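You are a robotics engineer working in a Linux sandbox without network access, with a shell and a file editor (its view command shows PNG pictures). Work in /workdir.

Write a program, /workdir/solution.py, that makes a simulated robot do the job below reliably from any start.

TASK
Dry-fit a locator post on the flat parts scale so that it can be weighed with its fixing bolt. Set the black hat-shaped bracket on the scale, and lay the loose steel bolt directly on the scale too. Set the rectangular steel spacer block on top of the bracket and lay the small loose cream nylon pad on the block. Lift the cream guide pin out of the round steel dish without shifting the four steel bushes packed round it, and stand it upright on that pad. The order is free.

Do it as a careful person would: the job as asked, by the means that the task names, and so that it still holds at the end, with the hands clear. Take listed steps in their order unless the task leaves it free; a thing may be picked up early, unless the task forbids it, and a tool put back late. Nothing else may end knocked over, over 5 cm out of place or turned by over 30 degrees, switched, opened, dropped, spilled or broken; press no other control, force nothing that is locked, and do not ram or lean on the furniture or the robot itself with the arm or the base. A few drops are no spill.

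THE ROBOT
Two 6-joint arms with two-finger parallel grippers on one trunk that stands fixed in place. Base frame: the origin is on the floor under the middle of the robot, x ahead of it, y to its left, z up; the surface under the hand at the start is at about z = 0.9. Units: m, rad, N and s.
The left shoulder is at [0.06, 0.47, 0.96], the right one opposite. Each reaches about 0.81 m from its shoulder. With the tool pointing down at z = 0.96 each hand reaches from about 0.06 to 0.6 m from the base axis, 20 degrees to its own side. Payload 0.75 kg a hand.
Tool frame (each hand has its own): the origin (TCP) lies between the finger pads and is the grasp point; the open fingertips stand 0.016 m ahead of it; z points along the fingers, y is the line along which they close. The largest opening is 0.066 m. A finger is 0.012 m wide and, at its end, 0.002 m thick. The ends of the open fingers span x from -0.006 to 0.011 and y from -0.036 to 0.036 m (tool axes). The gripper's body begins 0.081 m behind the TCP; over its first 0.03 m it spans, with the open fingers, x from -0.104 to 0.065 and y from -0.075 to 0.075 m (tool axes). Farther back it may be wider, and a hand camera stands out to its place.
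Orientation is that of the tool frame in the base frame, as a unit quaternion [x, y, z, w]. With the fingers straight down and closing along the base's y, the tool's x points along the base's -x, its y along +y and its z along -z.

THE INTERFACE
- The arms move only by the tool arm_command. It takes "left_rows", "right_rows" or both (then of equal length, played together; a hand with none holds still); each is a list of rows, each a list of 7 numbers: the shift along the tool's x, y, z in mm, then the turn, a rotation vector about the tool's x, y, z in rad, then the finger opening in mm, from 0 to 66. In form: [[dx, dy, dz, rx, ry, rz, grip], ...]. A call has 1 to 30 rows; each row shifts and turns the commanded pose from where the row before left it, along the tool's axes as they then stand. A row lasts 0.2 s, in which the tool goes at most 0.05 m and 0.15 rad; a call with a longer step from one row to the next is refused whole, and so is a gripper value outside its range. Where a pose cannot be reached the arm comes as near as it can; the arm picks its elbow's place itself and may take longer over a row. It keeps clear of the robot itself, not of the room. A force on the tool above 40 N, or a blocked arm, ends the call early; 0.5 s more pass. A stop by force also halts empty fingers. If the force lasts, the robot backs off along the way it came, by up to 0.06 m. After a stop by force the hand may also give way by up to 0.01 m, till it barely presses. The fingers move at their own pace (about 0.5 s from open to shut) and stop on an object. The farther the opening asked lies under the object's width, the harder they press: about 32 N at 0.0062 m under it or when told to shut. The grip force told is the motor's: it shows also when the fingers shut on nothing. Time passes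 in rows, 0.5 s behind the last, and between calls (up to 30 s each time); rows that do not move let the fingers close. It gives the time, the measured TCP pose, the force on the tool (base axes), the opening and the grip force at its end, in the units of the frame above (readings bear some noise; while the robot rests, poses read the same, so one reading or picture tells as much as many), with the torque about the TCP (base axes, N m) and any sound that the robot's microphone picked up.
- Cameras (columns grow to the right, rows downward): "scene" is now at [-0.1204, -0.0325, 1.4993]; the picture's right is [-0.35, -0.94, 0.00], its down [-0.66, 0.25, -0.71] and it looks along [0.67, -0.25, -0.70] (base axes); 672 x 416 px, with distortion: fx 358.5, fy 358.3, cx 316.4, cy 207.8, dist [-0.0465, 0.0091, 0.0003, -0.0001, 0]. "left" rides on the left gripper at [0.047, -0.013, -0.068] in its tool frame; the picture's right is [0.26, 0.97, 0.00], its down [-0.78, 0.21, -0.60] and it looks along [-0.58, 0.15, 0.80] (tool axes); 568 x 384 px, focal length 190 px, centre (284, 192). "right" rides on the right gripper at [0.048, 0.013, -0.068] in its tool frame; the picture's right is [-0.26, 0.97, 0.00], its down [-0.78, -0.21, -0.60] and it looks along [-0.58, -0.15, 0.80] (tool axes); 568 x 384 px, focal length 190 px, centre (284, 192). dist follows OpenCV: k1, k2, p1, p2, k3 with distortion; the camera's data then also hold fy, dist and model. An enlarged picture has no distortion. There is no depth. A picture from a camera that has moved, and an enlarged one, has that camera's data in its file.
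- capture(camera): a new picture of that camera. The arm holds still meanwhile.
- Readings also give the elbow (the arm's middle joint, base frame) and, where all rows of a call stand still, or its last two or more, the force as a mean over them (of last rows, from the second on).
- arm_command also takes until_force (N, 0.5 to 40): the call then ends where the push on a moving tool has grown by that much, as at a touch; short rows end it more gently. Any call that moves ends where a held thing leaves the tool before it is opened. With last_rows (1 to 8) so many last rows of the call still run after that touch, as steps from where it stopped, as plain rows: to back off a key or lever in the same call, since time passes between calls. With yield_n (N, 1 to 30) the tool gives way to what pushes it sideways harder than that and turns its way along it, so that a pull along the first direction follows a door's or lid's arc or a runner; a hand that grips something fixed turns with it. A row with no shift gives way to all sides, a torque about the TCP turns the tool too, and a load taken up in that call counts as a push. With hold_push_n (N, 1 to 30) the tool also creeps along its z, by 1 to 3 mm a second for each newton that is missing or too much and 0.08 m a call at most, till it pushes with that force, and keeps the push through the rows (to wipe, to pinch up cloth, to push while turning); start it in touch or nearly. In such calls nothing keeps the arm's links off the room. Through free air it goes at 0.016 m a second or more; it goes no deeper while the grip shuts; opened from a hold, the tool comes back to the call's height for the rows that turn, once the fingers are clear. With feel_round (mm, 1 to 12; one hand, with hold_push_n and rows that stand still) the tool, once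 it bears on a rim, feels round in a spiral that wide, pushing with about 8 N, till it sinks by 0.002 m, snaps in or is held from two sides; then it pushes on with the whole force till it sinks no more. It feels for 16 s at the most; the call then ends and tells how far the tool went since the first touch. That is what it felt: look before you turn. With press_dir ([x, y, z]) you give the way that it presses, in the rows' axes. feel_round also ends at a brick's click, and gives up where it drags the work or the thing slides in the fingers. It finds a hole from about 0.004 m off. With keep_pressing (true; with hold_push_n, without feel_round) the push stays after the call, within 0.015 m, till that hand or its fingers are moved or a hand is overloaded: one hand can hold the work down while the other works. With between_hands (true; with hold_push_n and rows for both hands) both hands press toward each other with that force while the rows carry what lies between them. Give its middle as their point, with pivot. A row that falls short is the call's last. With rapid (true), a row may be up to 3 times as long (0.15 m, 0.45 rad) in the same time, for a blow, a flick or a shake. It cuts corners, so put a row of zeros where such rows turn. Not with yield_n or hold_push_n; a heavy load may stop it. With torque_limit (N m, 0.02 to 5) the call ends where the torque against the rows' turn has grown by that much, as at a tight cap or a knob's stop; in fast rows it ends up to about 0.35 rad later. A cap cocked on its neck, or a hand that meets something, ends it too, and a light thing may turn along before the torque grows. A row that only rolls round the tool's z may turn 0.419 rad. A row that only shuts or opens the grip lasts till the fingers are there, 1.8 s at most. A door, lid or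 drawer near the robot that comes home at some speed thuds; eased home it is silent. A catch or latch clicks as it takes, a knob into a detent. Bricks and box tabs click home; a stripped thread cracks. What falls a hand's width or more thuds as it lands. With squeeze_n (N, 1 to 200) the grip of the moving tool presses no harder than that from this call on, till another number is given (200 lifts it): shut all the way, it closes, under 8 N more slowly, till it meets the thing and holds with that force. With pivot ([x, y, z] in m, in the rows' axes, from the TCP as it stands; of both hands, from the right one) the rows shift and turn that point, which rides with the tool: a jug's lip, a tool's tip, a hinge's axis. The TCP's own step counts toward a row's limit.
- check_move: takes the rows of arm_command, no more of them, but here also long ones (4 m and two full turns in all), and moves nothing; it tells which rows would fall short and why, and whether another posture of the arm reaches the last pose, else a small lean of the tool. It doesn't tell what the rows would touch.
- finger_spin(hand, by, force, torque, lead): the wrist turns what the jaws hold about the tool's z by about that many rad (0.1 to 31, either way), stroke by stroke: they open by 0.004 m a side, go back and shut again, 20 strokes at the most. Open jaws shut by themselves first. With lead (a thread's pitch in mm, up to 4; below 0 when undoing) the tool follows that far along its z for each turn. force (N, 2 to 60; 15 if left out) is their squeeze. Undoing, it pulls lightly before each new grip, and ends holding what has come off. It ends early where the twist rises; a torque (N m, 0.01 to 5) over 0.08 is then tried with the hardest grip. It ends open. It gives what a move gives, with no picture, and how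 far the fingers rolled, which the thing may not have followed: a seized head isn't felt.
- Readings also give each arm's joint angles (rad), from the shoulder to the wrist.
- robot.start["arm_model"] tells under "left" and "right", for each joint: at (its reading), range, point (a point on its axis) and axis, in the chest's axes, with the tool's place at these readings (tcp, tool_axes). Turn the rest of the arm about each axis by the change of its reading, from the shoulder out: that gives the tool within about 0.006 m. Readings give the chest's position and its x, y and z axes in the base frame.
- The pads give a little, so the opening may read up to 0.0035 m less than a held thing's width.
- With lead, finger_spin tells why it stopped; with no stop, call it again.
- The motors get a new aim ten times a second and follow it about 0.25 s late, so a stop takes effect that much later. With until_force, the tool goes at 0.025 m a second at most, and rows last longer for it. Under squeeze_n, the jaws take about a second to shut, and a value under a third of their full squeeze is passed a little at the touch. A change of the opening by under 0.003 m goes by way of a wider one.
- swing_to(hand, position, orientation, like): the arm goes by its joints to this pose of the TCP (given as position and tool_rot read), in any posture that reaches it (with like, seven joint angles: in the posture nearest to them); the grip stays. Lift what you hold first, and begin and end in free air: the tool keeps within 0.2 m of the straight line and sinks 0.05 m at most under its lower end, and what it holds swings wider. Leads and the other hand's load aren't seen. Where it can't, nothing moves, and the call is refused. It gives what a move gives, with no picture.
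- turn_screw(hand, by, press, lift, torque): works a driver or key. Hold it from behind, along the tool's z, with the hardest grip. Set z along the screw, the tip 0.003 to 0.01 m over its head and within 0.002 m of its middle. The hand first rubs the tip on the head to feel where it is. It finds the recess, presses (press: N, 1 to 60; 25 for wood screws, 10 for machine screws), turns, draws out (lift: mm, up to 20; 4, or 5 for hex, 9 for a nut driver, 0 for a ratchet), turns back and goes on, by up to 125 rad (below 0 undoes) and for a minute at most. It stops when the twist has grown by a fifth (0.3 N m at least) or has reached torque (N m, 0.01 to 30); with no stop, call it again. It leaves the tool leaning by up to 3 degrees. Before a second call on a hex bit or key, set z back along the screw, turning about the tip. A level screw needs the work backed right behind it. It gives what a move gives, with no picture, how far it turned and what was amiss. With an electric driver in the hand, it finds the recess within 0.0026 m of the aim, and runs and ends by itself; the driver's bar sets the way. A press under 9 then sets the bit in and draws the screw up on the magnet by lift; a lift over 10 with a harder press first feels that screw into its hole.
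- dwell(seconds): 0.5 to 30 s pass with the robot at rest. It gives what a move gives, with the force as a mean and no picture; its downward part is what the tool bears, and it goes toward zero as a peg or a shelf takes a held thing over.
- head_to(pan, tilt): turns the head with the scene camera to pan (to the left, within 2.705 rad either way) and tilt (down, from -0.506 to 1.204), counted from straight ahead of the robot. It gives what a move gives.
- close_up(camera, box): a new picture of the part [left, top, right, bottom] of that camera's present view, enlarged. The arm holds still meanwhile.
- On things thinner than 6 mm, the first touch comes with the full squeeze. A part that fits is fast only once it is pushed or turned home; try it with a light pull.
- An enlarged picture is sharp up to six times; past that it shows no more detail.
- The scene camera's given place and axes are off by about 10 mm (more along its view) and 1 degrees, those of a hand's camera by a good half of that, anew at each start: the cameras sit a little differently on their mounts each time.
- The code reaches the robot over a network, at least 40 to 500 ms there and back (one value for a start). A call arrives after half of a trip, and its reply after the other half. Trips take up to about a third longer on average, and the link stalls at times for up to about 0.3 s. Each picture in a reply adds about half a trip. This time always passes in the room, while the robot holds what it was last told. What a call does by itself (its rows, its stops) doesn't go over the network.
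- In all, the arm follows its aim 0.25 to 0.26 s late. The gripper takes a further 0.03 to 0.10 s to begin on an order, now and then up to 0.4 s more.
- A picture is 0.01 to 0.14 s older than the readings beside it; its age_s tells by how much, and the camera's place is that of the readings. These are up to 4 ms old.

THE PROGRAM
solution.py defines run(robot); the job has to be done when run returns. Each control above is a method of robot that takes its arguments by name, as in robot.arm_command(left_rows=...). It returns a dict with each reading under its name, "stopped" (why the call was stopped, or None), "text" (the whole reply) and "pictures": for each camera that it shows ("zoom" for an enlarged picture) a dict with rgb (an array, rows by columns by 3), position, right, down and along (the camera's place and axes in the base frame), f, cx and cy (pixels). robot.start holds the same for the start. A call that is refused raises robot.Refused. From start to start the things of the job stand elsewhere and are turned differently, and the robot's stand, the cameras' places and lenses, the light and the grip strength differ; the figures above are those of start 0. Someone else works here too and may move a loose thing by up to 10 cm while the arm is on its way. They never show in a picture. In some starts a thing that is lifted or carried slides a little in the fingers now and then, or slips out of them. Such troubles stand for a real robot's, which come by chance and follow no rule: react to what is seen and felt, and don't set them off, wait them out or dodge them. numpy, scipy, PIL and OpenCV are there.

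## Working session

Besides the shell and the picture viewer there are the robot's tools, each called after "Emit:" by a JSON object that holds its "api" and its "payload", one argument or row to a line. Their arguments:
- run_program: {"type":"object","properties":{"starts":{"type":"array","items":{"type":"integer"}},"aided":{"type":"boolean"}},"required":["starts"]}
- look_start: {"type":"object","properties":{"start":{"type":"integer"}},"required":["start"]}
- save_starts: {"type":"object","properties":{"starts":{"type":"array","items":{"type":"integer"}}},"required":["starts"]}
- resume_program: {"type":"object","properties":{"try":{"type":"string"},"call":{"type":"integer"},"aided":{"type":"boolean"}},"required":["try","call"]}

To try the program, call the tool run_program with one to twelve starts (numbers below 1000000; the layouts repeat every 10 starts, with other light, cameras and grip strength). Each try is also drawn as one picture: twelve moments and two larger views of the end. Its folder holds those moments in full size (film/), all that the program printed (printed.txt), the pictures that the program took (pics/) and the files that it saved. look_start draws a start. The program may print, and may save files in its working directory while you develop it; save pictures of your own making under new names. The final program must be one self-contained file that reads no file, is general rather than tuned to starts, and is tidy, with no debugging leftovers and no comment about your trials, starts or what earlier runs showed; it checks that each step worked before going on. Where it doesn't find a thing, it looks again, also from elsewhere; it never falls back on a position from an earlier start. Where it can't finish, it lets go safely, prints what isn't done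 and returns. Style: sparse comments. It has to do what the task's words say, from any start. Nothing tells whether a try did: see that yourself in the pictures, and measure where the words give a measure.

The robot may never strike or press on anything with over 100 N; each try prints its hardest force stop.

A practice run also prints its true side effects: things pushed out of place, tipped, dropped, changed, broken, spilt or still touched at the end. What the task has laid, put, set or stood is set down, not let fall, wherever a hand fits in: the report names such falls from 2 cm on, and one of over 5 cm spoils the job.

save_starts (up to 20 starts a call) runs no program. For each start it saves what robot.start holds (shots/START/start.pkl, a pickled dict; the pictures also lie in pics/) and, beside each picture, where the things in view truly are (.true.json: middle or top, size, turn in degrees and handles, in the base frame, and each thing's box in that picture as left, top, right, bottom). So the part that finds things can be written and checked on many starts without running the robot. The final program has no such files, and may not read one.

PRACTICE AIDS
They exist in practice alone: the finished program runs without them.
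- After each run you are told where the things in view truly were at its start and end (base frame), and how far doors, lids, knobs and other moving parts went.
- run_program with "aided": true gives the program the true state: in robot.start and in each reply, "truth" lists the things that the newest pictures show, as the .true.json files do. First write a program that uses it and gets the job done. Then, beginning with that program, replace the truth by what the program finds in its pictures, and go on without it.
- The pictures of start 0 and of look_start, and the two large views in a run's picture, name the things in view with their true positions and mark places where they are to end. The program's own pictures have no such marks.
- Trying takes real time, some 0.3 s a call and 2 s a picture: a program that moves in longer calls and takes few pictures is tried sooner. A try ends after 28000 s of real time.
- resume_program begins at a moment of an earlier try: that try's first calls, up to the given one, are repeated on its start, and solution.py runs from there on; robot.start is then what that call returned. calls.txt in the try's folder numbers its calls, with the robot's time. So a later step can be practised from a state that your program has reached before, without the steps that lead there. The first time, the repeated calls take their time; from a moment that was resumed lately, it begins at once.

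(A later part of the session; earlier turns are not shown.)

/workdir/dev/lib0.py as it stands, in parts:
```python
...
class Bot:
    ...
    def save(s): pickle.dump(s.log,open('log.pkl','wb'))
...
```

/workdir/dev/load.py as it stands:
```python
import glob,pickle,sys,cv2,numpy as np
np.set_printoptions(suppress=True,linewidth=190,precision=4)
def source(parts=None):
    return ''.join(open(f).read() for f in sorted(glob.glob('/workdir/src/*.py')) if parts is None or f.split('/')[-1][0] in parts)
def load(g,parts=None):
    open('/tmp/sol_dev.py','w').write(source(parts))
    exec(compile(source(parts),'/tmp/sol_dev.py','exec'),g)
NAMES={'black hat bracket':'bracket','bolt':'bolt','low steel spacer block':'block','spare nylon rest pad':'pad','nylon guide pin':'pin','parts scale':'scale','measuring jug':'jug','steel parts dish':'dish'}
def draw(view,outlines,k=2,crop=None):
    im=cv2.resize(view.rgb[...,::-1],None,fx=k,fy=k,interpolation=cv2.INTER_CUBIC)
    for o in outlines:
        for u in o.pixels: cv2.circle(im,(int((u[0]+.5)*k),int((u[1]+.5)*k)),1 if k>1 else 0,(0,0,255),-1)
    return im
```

View /workdir/view/m106.png

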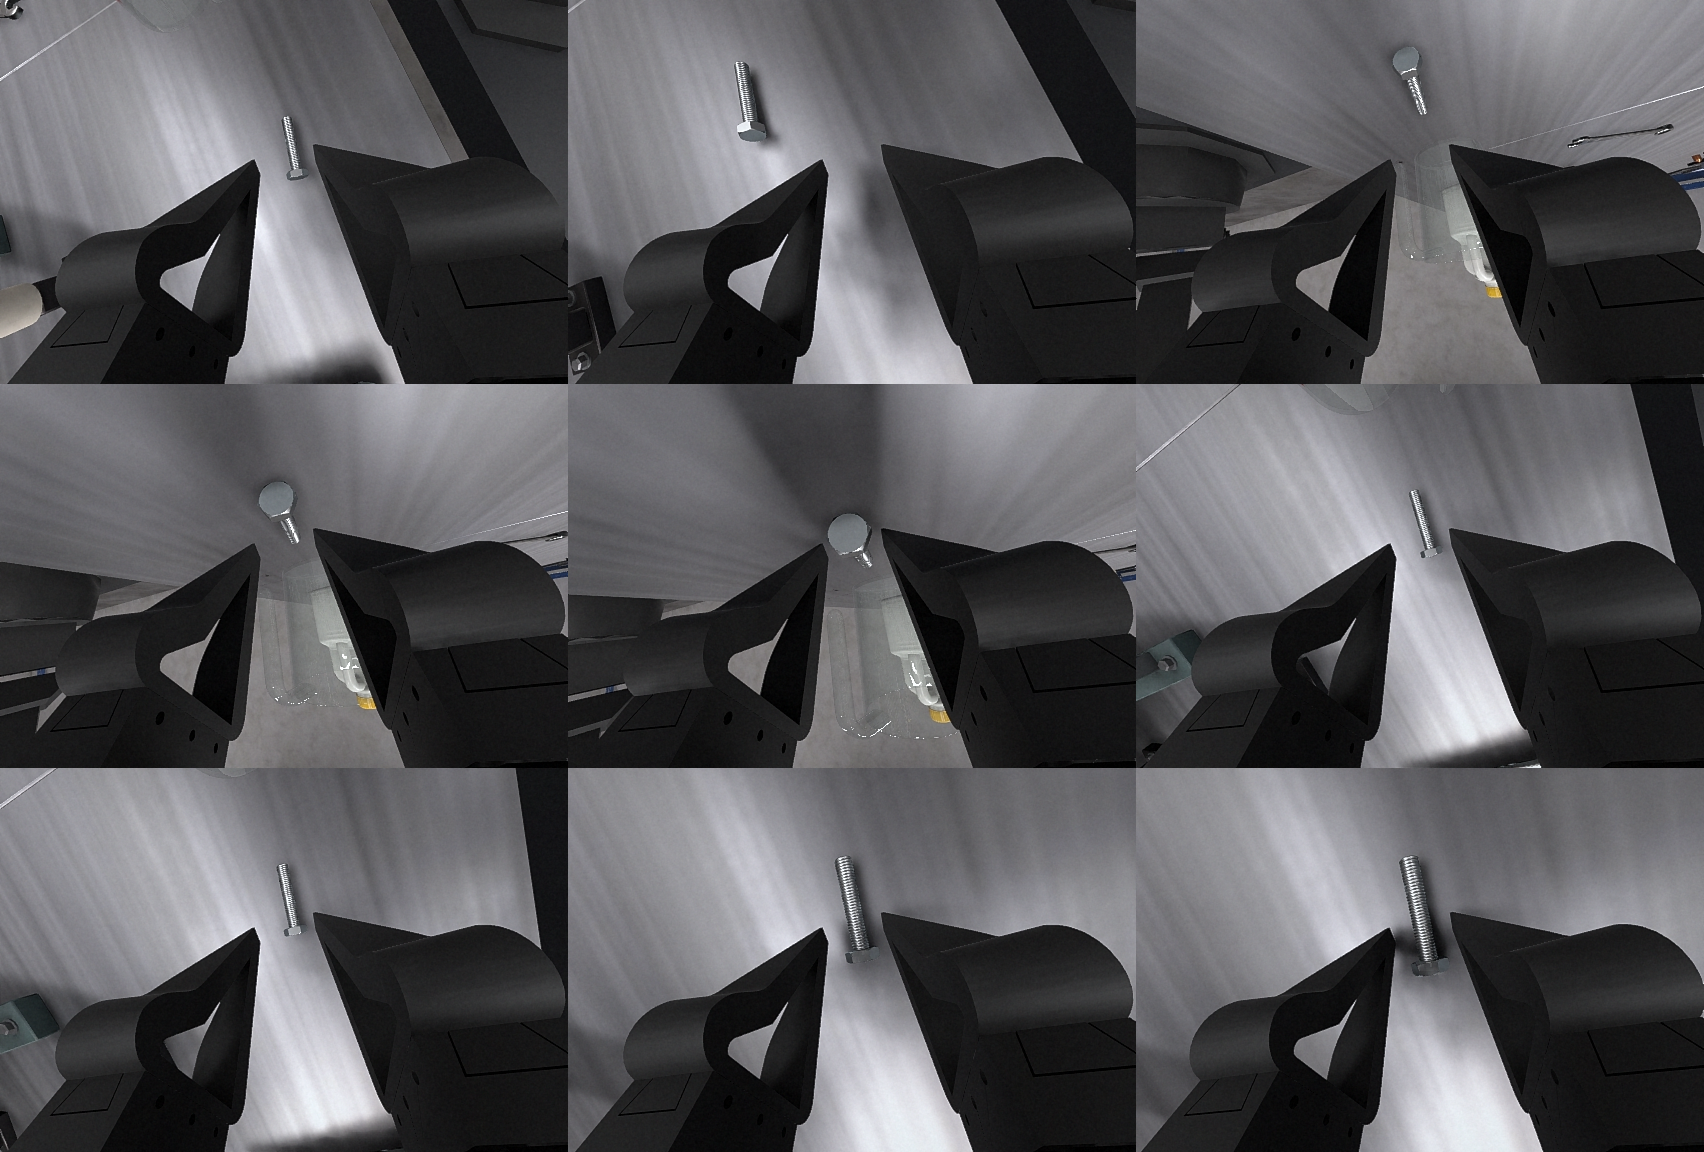

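View /workdir/view/m101.png

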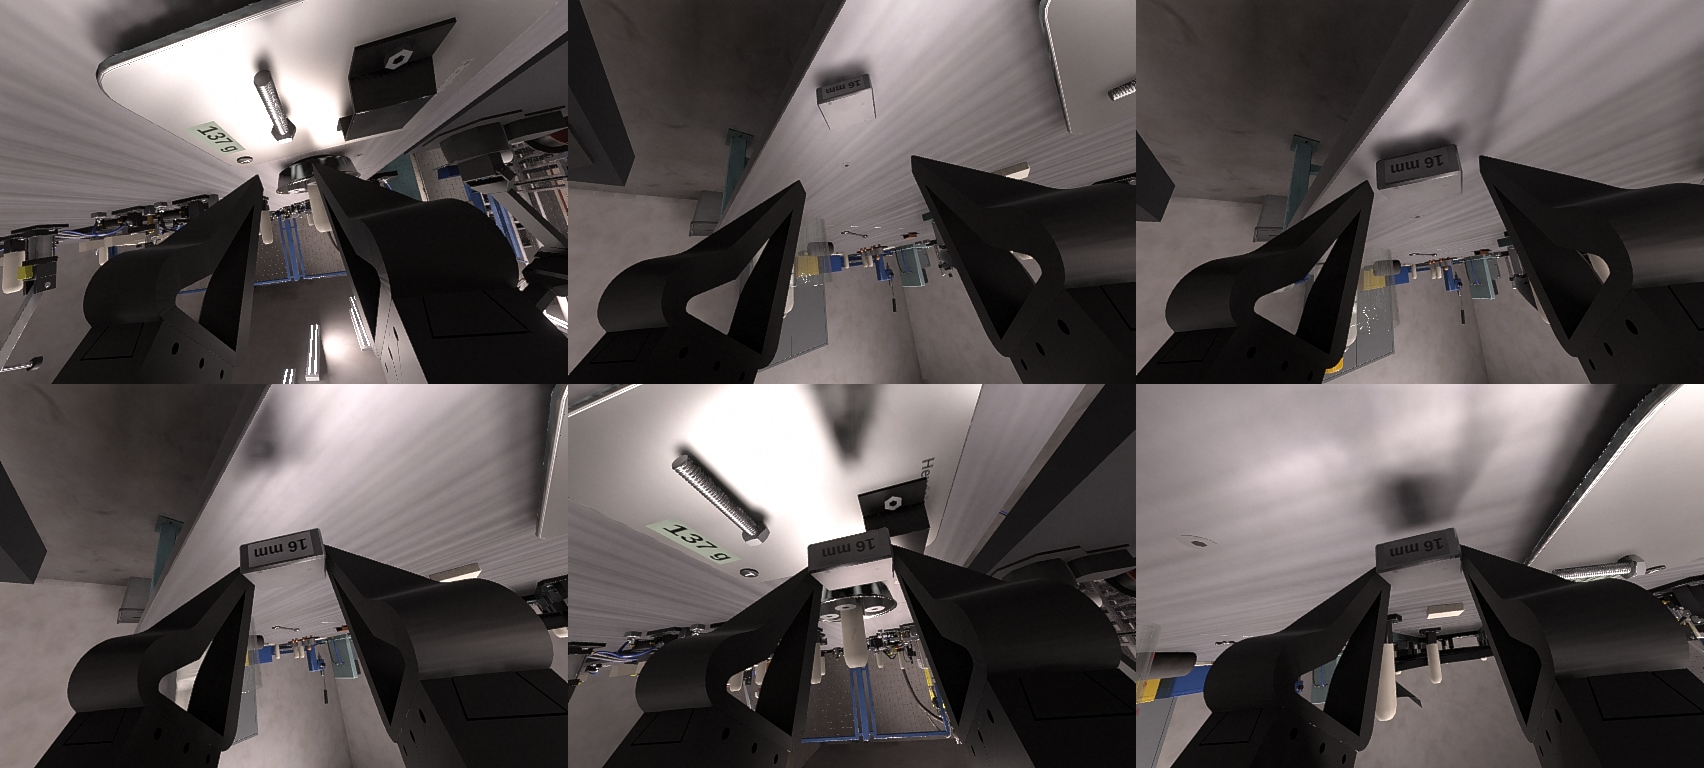

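```bash
cd /workdir && python3 dev/replay2.py runs/026_start103 shots/103 69 2>/dev/null | grep -v "head" | grep -A12 "^\[48\]" | cut -c1-150; python3 dev/replay2.py runs/026_start101 shots/101 93 2>/dev/null | grep -v "head" | grep -A22 "^\[66\]" | cut -c1-150
```

```text
[48] see right  scale 0.93 dish 0.91 pin 0.84 bracket 0.94 | tool moved [ 0.4 -0.2  0.1][ 0. -0. -0.]
[48] plan bolt right cost 0.2 (0.1) w 0.0096 [ 348.5 -336.4  918.1] pitch 22 yaw 77 -> [ 523.5 -140.8  936.1] pitch 22 yaw 90
[52] see right  scale 0.87 dish 0.65 pin 0.72 post 0.65 other post 0.82 bracket 0.79 pad 0.45 bolt 0.83 | tool moved [-0.7 -1.  -0.8][-0.3 -0.1  0.1]
[55] see right  scale 0.95 dish 0.70 pin 0.83 other post 0.82 bracket 0.82 bolt 0.02 | tool moved [ 0.1  0.  -0.2][-0.1  0.  -0. ]
[55] see right  scale 0.95 dish 0.70 pin 0.83 other post 0.82 bracket 0.82 bolt 0.03 | tool moved [ 0.1  0.  -0.2][-0.1  0.  -0. ]
[55] see right  scale 0.95 dish 0.70 pin 0.83 other post 0.82 bracket 0.82 bolt 0.07 | tool moved [ 0.1  0.  -0.2][-0.1  0.  -0. ]
[55] TROUBLE the bolt is not where it was
the bolt is not where it was
[69] plan bolt right cost 0.7 (0.6) w 0.0096 [ 370.6 -410.9  917. ] pitch -40 yaw 81 -> [ 523.4 -145.6  934.8] pitch -40 yaw -90
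peak MB 249
[66] see right  scale 0.83 bracket 0.88 bolt 0.94 inhand[ 0.6  0.3 -1.4][0.1 0.  0.1] | tool moved [ 0.4  0.3 -0.5][-0.2 -0.1 -0.1]
[69] see right  scale 0.81 bracket 0.91 bolt 0.85 inhand[ 0.2  0.2 -0.7][-0.  -0.  -0.1] | tool moved [-0.1  0.1 -0.1][-0.1 -0.  -0. ]
[71] see right  scale 0.87 bracket 0.94 bolt 0.75 inhand[ 0.2 -0.   0.4][0.  1.  0.1] | tool moved [ 0.1  0.2 -0.1][-0.1  0.  -0. ]
[75] see right  scale 0.81 dish 0.71 pin 0.87 other post 0.88 bracket 0.94 bolt 0.75 | tool moved [ 0.2 -0.3  0.5][-0.  -0.1 -0. ]
[75] plan block right cost 0.3 (0.2) w 0.04 [ 356.6 -189.1  918.6] pitch 32 yaw -39 -> [462.7 -17.8 959.1] pitch 32 yaw 89
[75] plan block left cost 2.0 (2.0) w 0.04 [ 354.7 -187.5  916.3] pitch 51 yaw -39 -> [455.  -12.4 956.8] pitch 51 yaw -1
[80] see right  scale 0.69 bracket 0.00 block 0.78 bolt 0.91 | tool moved [-0.3 -0.6 -0.2][ 0.1 -0.2  0. ]
[83] see right  scale 1.00 block 0.73 | tool moved [ 0.  -0.1  0.1][ 0.  0. -0.]
[85] see right  block 0.63 | tool moved [ 0.   0.1 -0.1][0.1 0.  0. ]
[85] see right  block 0.64 | tool moved [ 0.  0. -0.][0.1 0.  0. ]
[85] see right  block 0.65 | tool moved [ 0. -0. -0.][ 0. -0.  0.]
[89] see right  scale 0.98 block 0.74 inhand[ 0.8  0.2 -1.5][ 0.2 -1.9  0.4] | tool moved [-0.  -0.2 -0.2][-0.  -0.   0.1]
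[89] plan block right cost 0.2 (0.0) w 0.0388 [ 355.8 -189.8  956.9] pitch 32 yaw -39 -> [463.1 -16.3 958.2] pitch 30 yaw 90
[93] see right  scale 0.79 dish 0.72 pin 0.80 other post 0.88 bracket 0.12 block 0.91 inhand[ 0.8  0.5 -1.5][-0.8  2.4 -0.3] bolt 0.77 | tool moved [-
[93] see right  scale 0.80 dish 0.73 pin 0.80 other post 0.88 bracket 0.78 block 0.91 inhand[ 0.8  0.5 -1.5][-0.8  2.4 -0.3] bolt 0.77 | tool moved [-
[93] see right  scale 0.79 dish 0.72 pin 0.80 other post 0.88 bracket 0.13 block 0.91 inhand[ 0.8  0.5 -1.5][-0.8  2.4 -0.3] bolt 0.77 | tool moved [-
[93] TROUBLE the bracket has shifted
the bracket has shifted
[93] plan block right cost 1.8 (0.0) w 0.0388 [ 461.9  -18.9 1020.6] pitch 29 yaw 90 -> [ 447.2 -160.6  916.7] pitch 32 yaw -0
peak MB 254
```

```bash
cd /workdir && cmp solution.py dev/solution_final4.py && echo same && wc -l solution.py && ls && ls -d */ | head -50 && ls tries 2>/dev/null | tail -30
```

```text
same
1769 solution.py
__pycache__
dev
pics
runs
shots
solution.py
src
src_v1
src_v2
src_v3
start0
view
__pycache__/
dev/
pics/
runs/
shots/
src/
src_v1/
src_v2/
src_v3/
start0/
view/
```

```bash
cd /workdir && grep -nE "open\(|truth|pickle|imwrite|np\.save|np\.load|#" solution.py | head -60; sed -n 1,30p solution.py
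```

```text
29:# ---------------------------------------------------------------- geometry
113:# ---------------------------------------------------------------- shapes
319:# Finger sections: z, reach to -x and to +x, inner and outer y.
324:# The rail, the camera, the mount opposite it and the wrist, in the tool's axes.
338:# ---------------------------------------------------------------- pictures
533:            # Neighbouring points err alike, so a whole outline counts as a few dozen at the most.
616:# ---------------------------------------------------------------- filter
670:# ---------------------------------------------------------------- arms
795:        # Taking up a joint's slack moves nothing, so it need not be slow.
803:        # Joints left under strain would creep on.
817:# ---------------------------------------------------------------- the estimate of the scene
827:# Six joint offsets, a twist of the tool and the height of the bench.
830:# Shares of an outline that agree with a picture.
986:            # A fit that is better but not clear may hang on other things' edges. The shiny bolt never fits well.
1052:# ---------------------------------------------------------------- finding things
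1057:# The ways a thing can rest, the usual one first, each with the turn after which it looks the same.
1157:        # A standing pin looks like the bench's fixed posts, so it is not sought far and wide.
1171:            # Some things look much the same end for end.
1175:                # A thing that is free to tilt fits stray edges more easily.
1192:            # The wide view's fit may hang on a shadow's edge.
1223:# ---------------------------------------------------------------- planning
1295:        # At the end of its reach the hand may have to take a slab askew, or near its edge.
1367:                    # Leave room for the bolt, and stay within reach of the arm that will bring the pin.
1464:# ---------------------------------------------------------------- the job
1466:# Paces in metres a row.
1470:# Hand poses that overlook a point: turn, pitch, distance short of it and height.
1484:    # ------------------------------------------------ moving and looking
1593:    # ------------------------------------------------ picking and putting
1617:            # The head alone is unsure how high a leaning thing lies.
1662:        # A tall thing may slide a long way down on its journey, so it arrives high and is looked at first.
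1682:    # ------------------------------------------------ the order of work
"""Dry-fit a locator post on the parts scale, and lay its bolt beside it.

Edge models of the things are fitted to the pictures. One Kalman filter holds the things' poses and
the errors of the head camera and of both arms; the hands are steered by its estimate.
"""
import collections
import contextlib
import itertools

import cv2
import numpy as np
from scipy.ndimage import minimum_filter1d
from scipy.spatial import ConvexHull, KDTree
from scipy.spatial.transform import Rotation

BENCH = 0.9
WORKSPACE = np.array([(0.28, -0.7), (0.82, 0.5)])
UP = np.array([0.0, 0.0, 1.0])


class Trouble(Exception):
    """A step did not work."""


class Shifted(Trouble):
    """A thing was seen to have moved, so the step must be planned anew."""


# ---------------------------------------------------------------- geometry
```

```bash
cd /workdir && ls runs | tail -25; d=$(ls -d runs/026* | head -1); ls $d | head; ls $d/* | head -40
```

```text
022_start86
022_start87
022_start88
022_start89
023_start86
024_start90
024_start91
024_start92
024_start93
024_start94
024_start95
024_start96
024_start97
024_start98
024_start99
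026_start100
026_start101
026_start102
026_start103
026_start104
026_start105
026_start106
026_start107
026_start108
026_start109
calls.txt
film
film.png
pics
printed.txt
solution.py
runs/026_start100/calls.txt
runs/026_start100/film.png
runs/026_start100/printed.txt
runs/026_start100/solution.py

runs/026_start100/film:
00_0s.png
01_19s.png
02_41s.png
03_63s.png
04_88s.png
05_115s.png
06_132s.png
07_160s.png
08_194s.png
09_231s.png
10_272s.png
11_307s.png

runs/026_start100/pics:
000_left.json
000_left.png
000_right.json
000_right.png
000_scene.json
000_scene.png
004_scene.json
004_scene.png
005_zoom.json
005_zoom.png
006_zoom.json
006_zoom.png
007_zoom.json
007_zoom.png
008_zoom.json
008_zoom.png
009_zoom.json
009_zoom.png
011_zoom.json
011_zoom.png
```

```bash
cd /workdir && python3 - <<'E'
from PIL import Image, ImageDraw
import glob
for s in range(100,110):
    print(s, Image.open(f'runs/026_start{s}/film.png').size, Image.open(sorted(glob.glob(f'runs/026_start{s}/film/*'))[-1]).size)
E
for s in $(seq 100 109); do cmp runs/026_start$s/solution.py solution.py; echo "== $s"; tail -8 runs/026_start$s/printed.txt; done
```

```text
100 (1280, 1000) (640, 400)
101 (1280, 1000) (640, 400)
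102 (1280, 1000) (640, 400)
103 (1280, 1000) (640, 400)
104 (1280, 1000) (640, 400)
105 (1280, 1000) (640, 400)
106 (1280, 1000) (640, 400)
107 (1280, 1000) (640, 400)
108 (1280, 1000) (640, 400)
109 (1280, 1000) (640, 400)
== 100
== 101
the bracket has shifted
== 102
the bracket is not where it was
== 103
the bolt is not where it was
== 104
== 105
the right arm stopped: stopped in row 17 (right hand): the held thing left the tool; the commanded pose is now the measured one
== 106
the bolt has shifted
the bolt has shifted
the bolt has shifted
the right hand does not settle at its goal
== 107
== 108
the bracket is not where it was
the bracket has shifted
== 109
```

View /workdir/runs/026_start105/film.png

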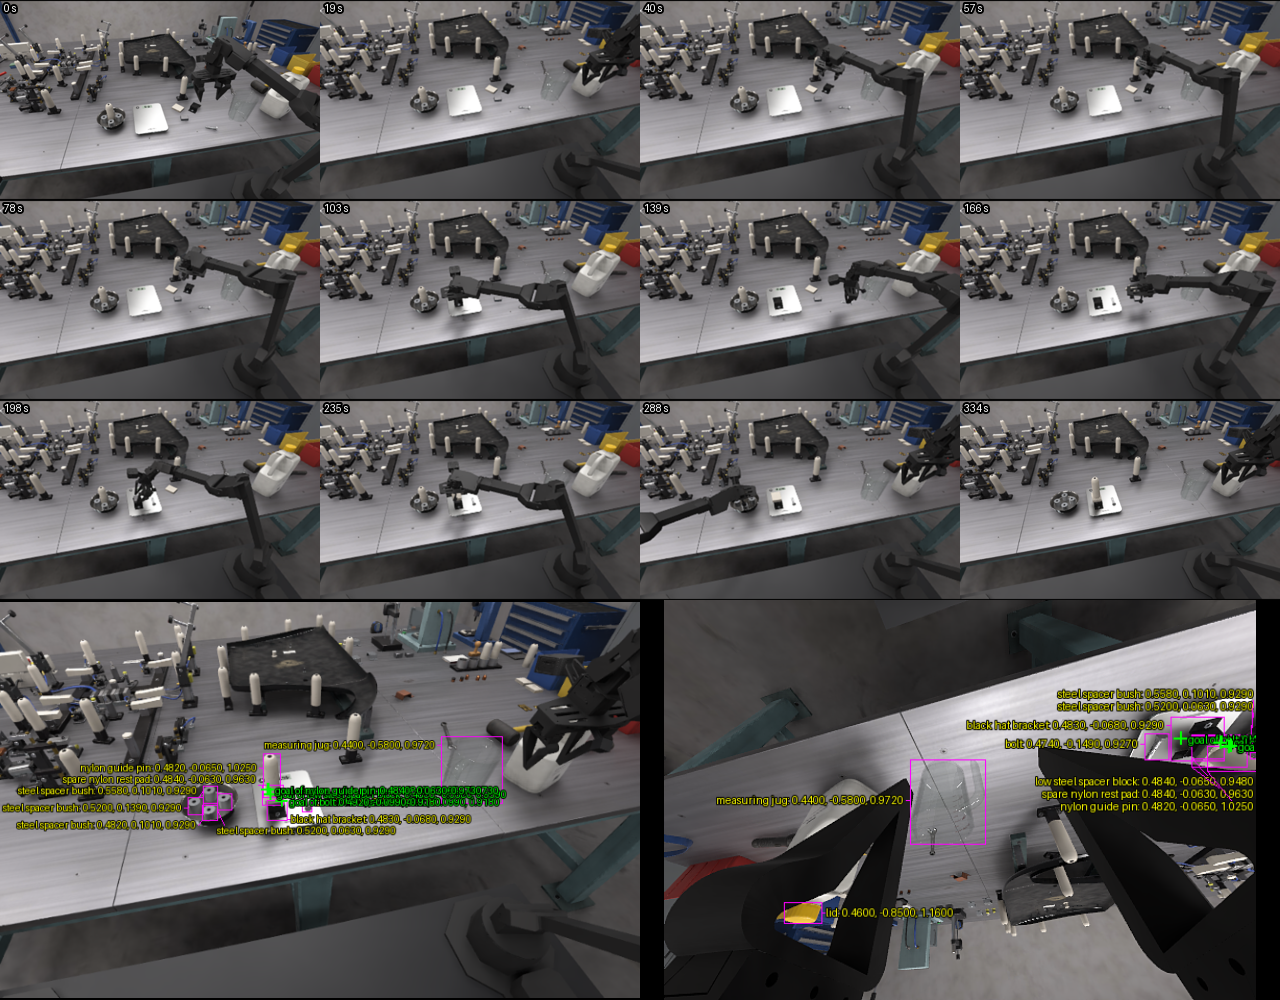

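```bash
cd /workdir && python3 - <<'E'
from PIL import Image, ImageDraw
import glob
W,H=520,325
out=Image.new('RGB',(W*3,H*4))
for i,s in enumerate(range(100,110)):
    im=Image.open(sorted(glob.glob(f'runs/026_start{s}/film/*'))[-1]).convert('RGB').crop((150,110,430,285)).resize((W,H),Image.LANCZOS)
    ImageDraw.Draw(im).text((5,5),str(s),fill=(255,255,0))
    out.paste(im,((i%3)*W,(i//3)*H))
out.save('view/ends026.png')
E
```

```text
(no output)
```

View /workdir/view/ends026.png

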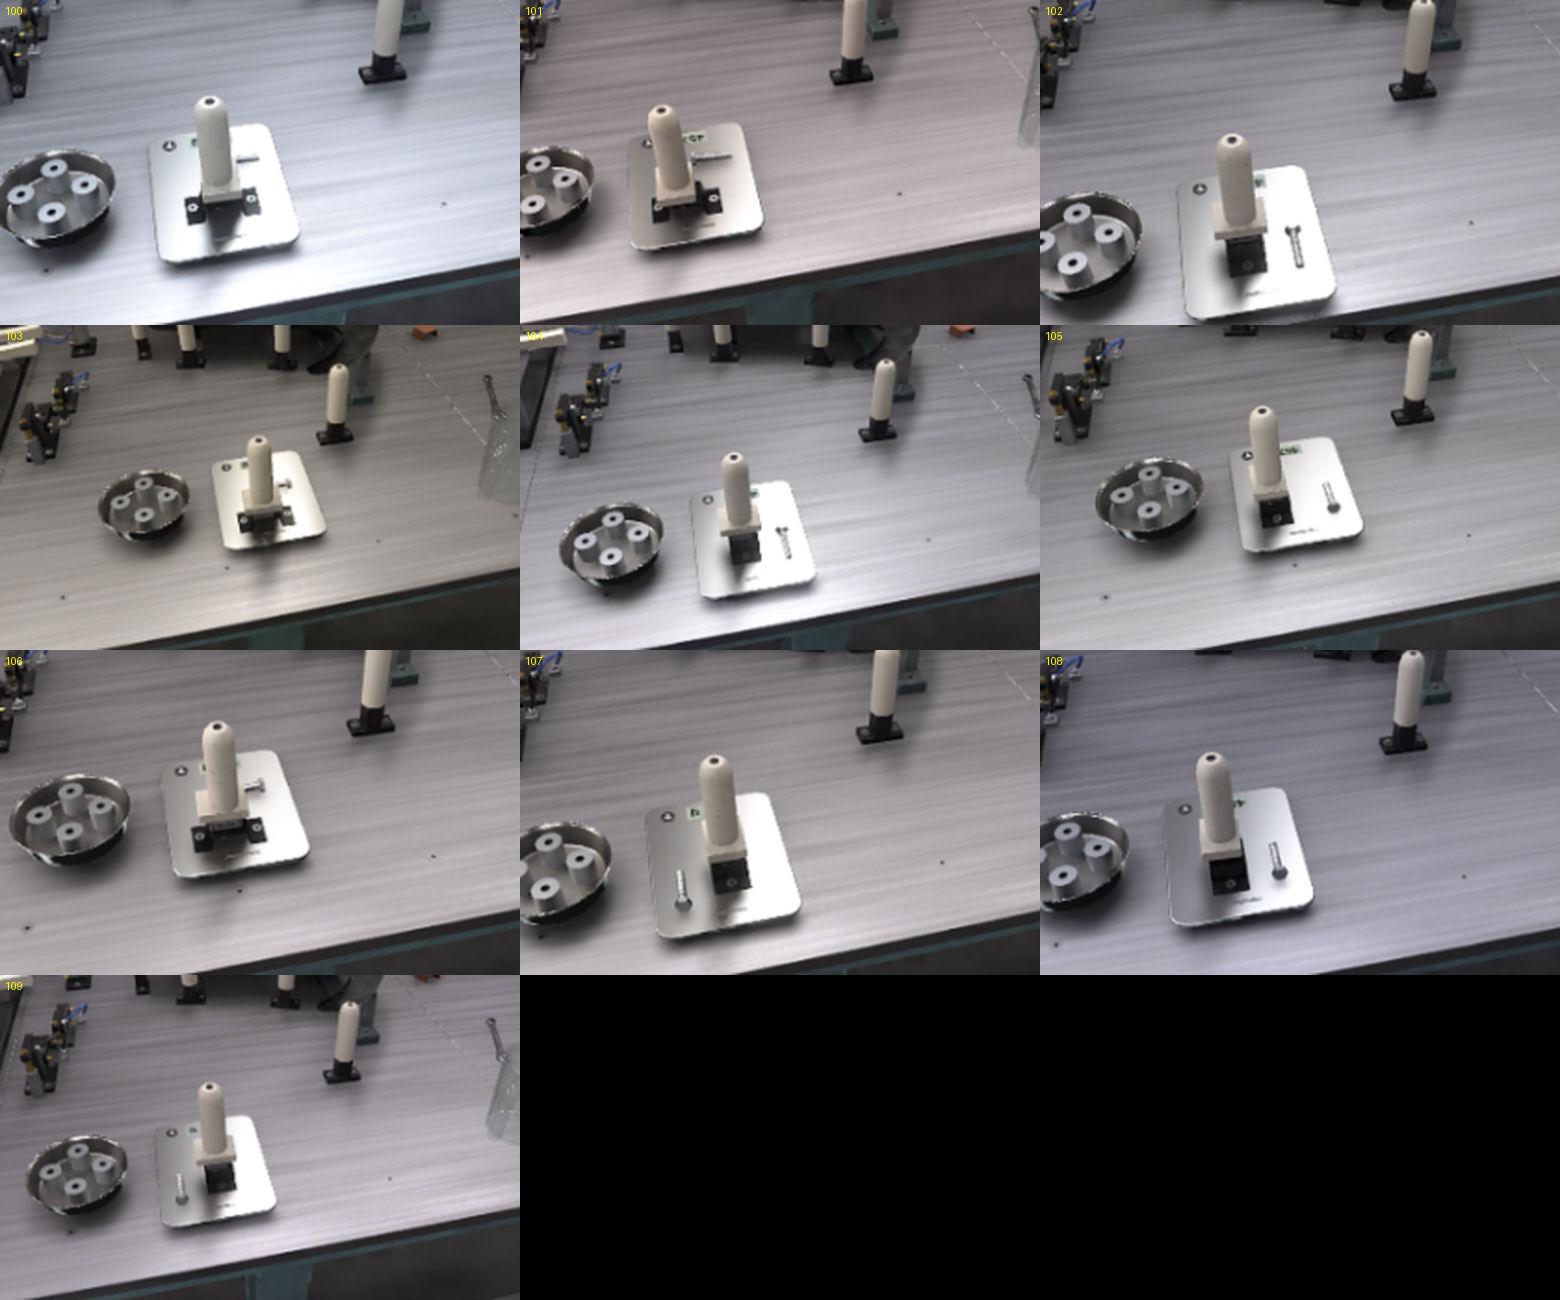

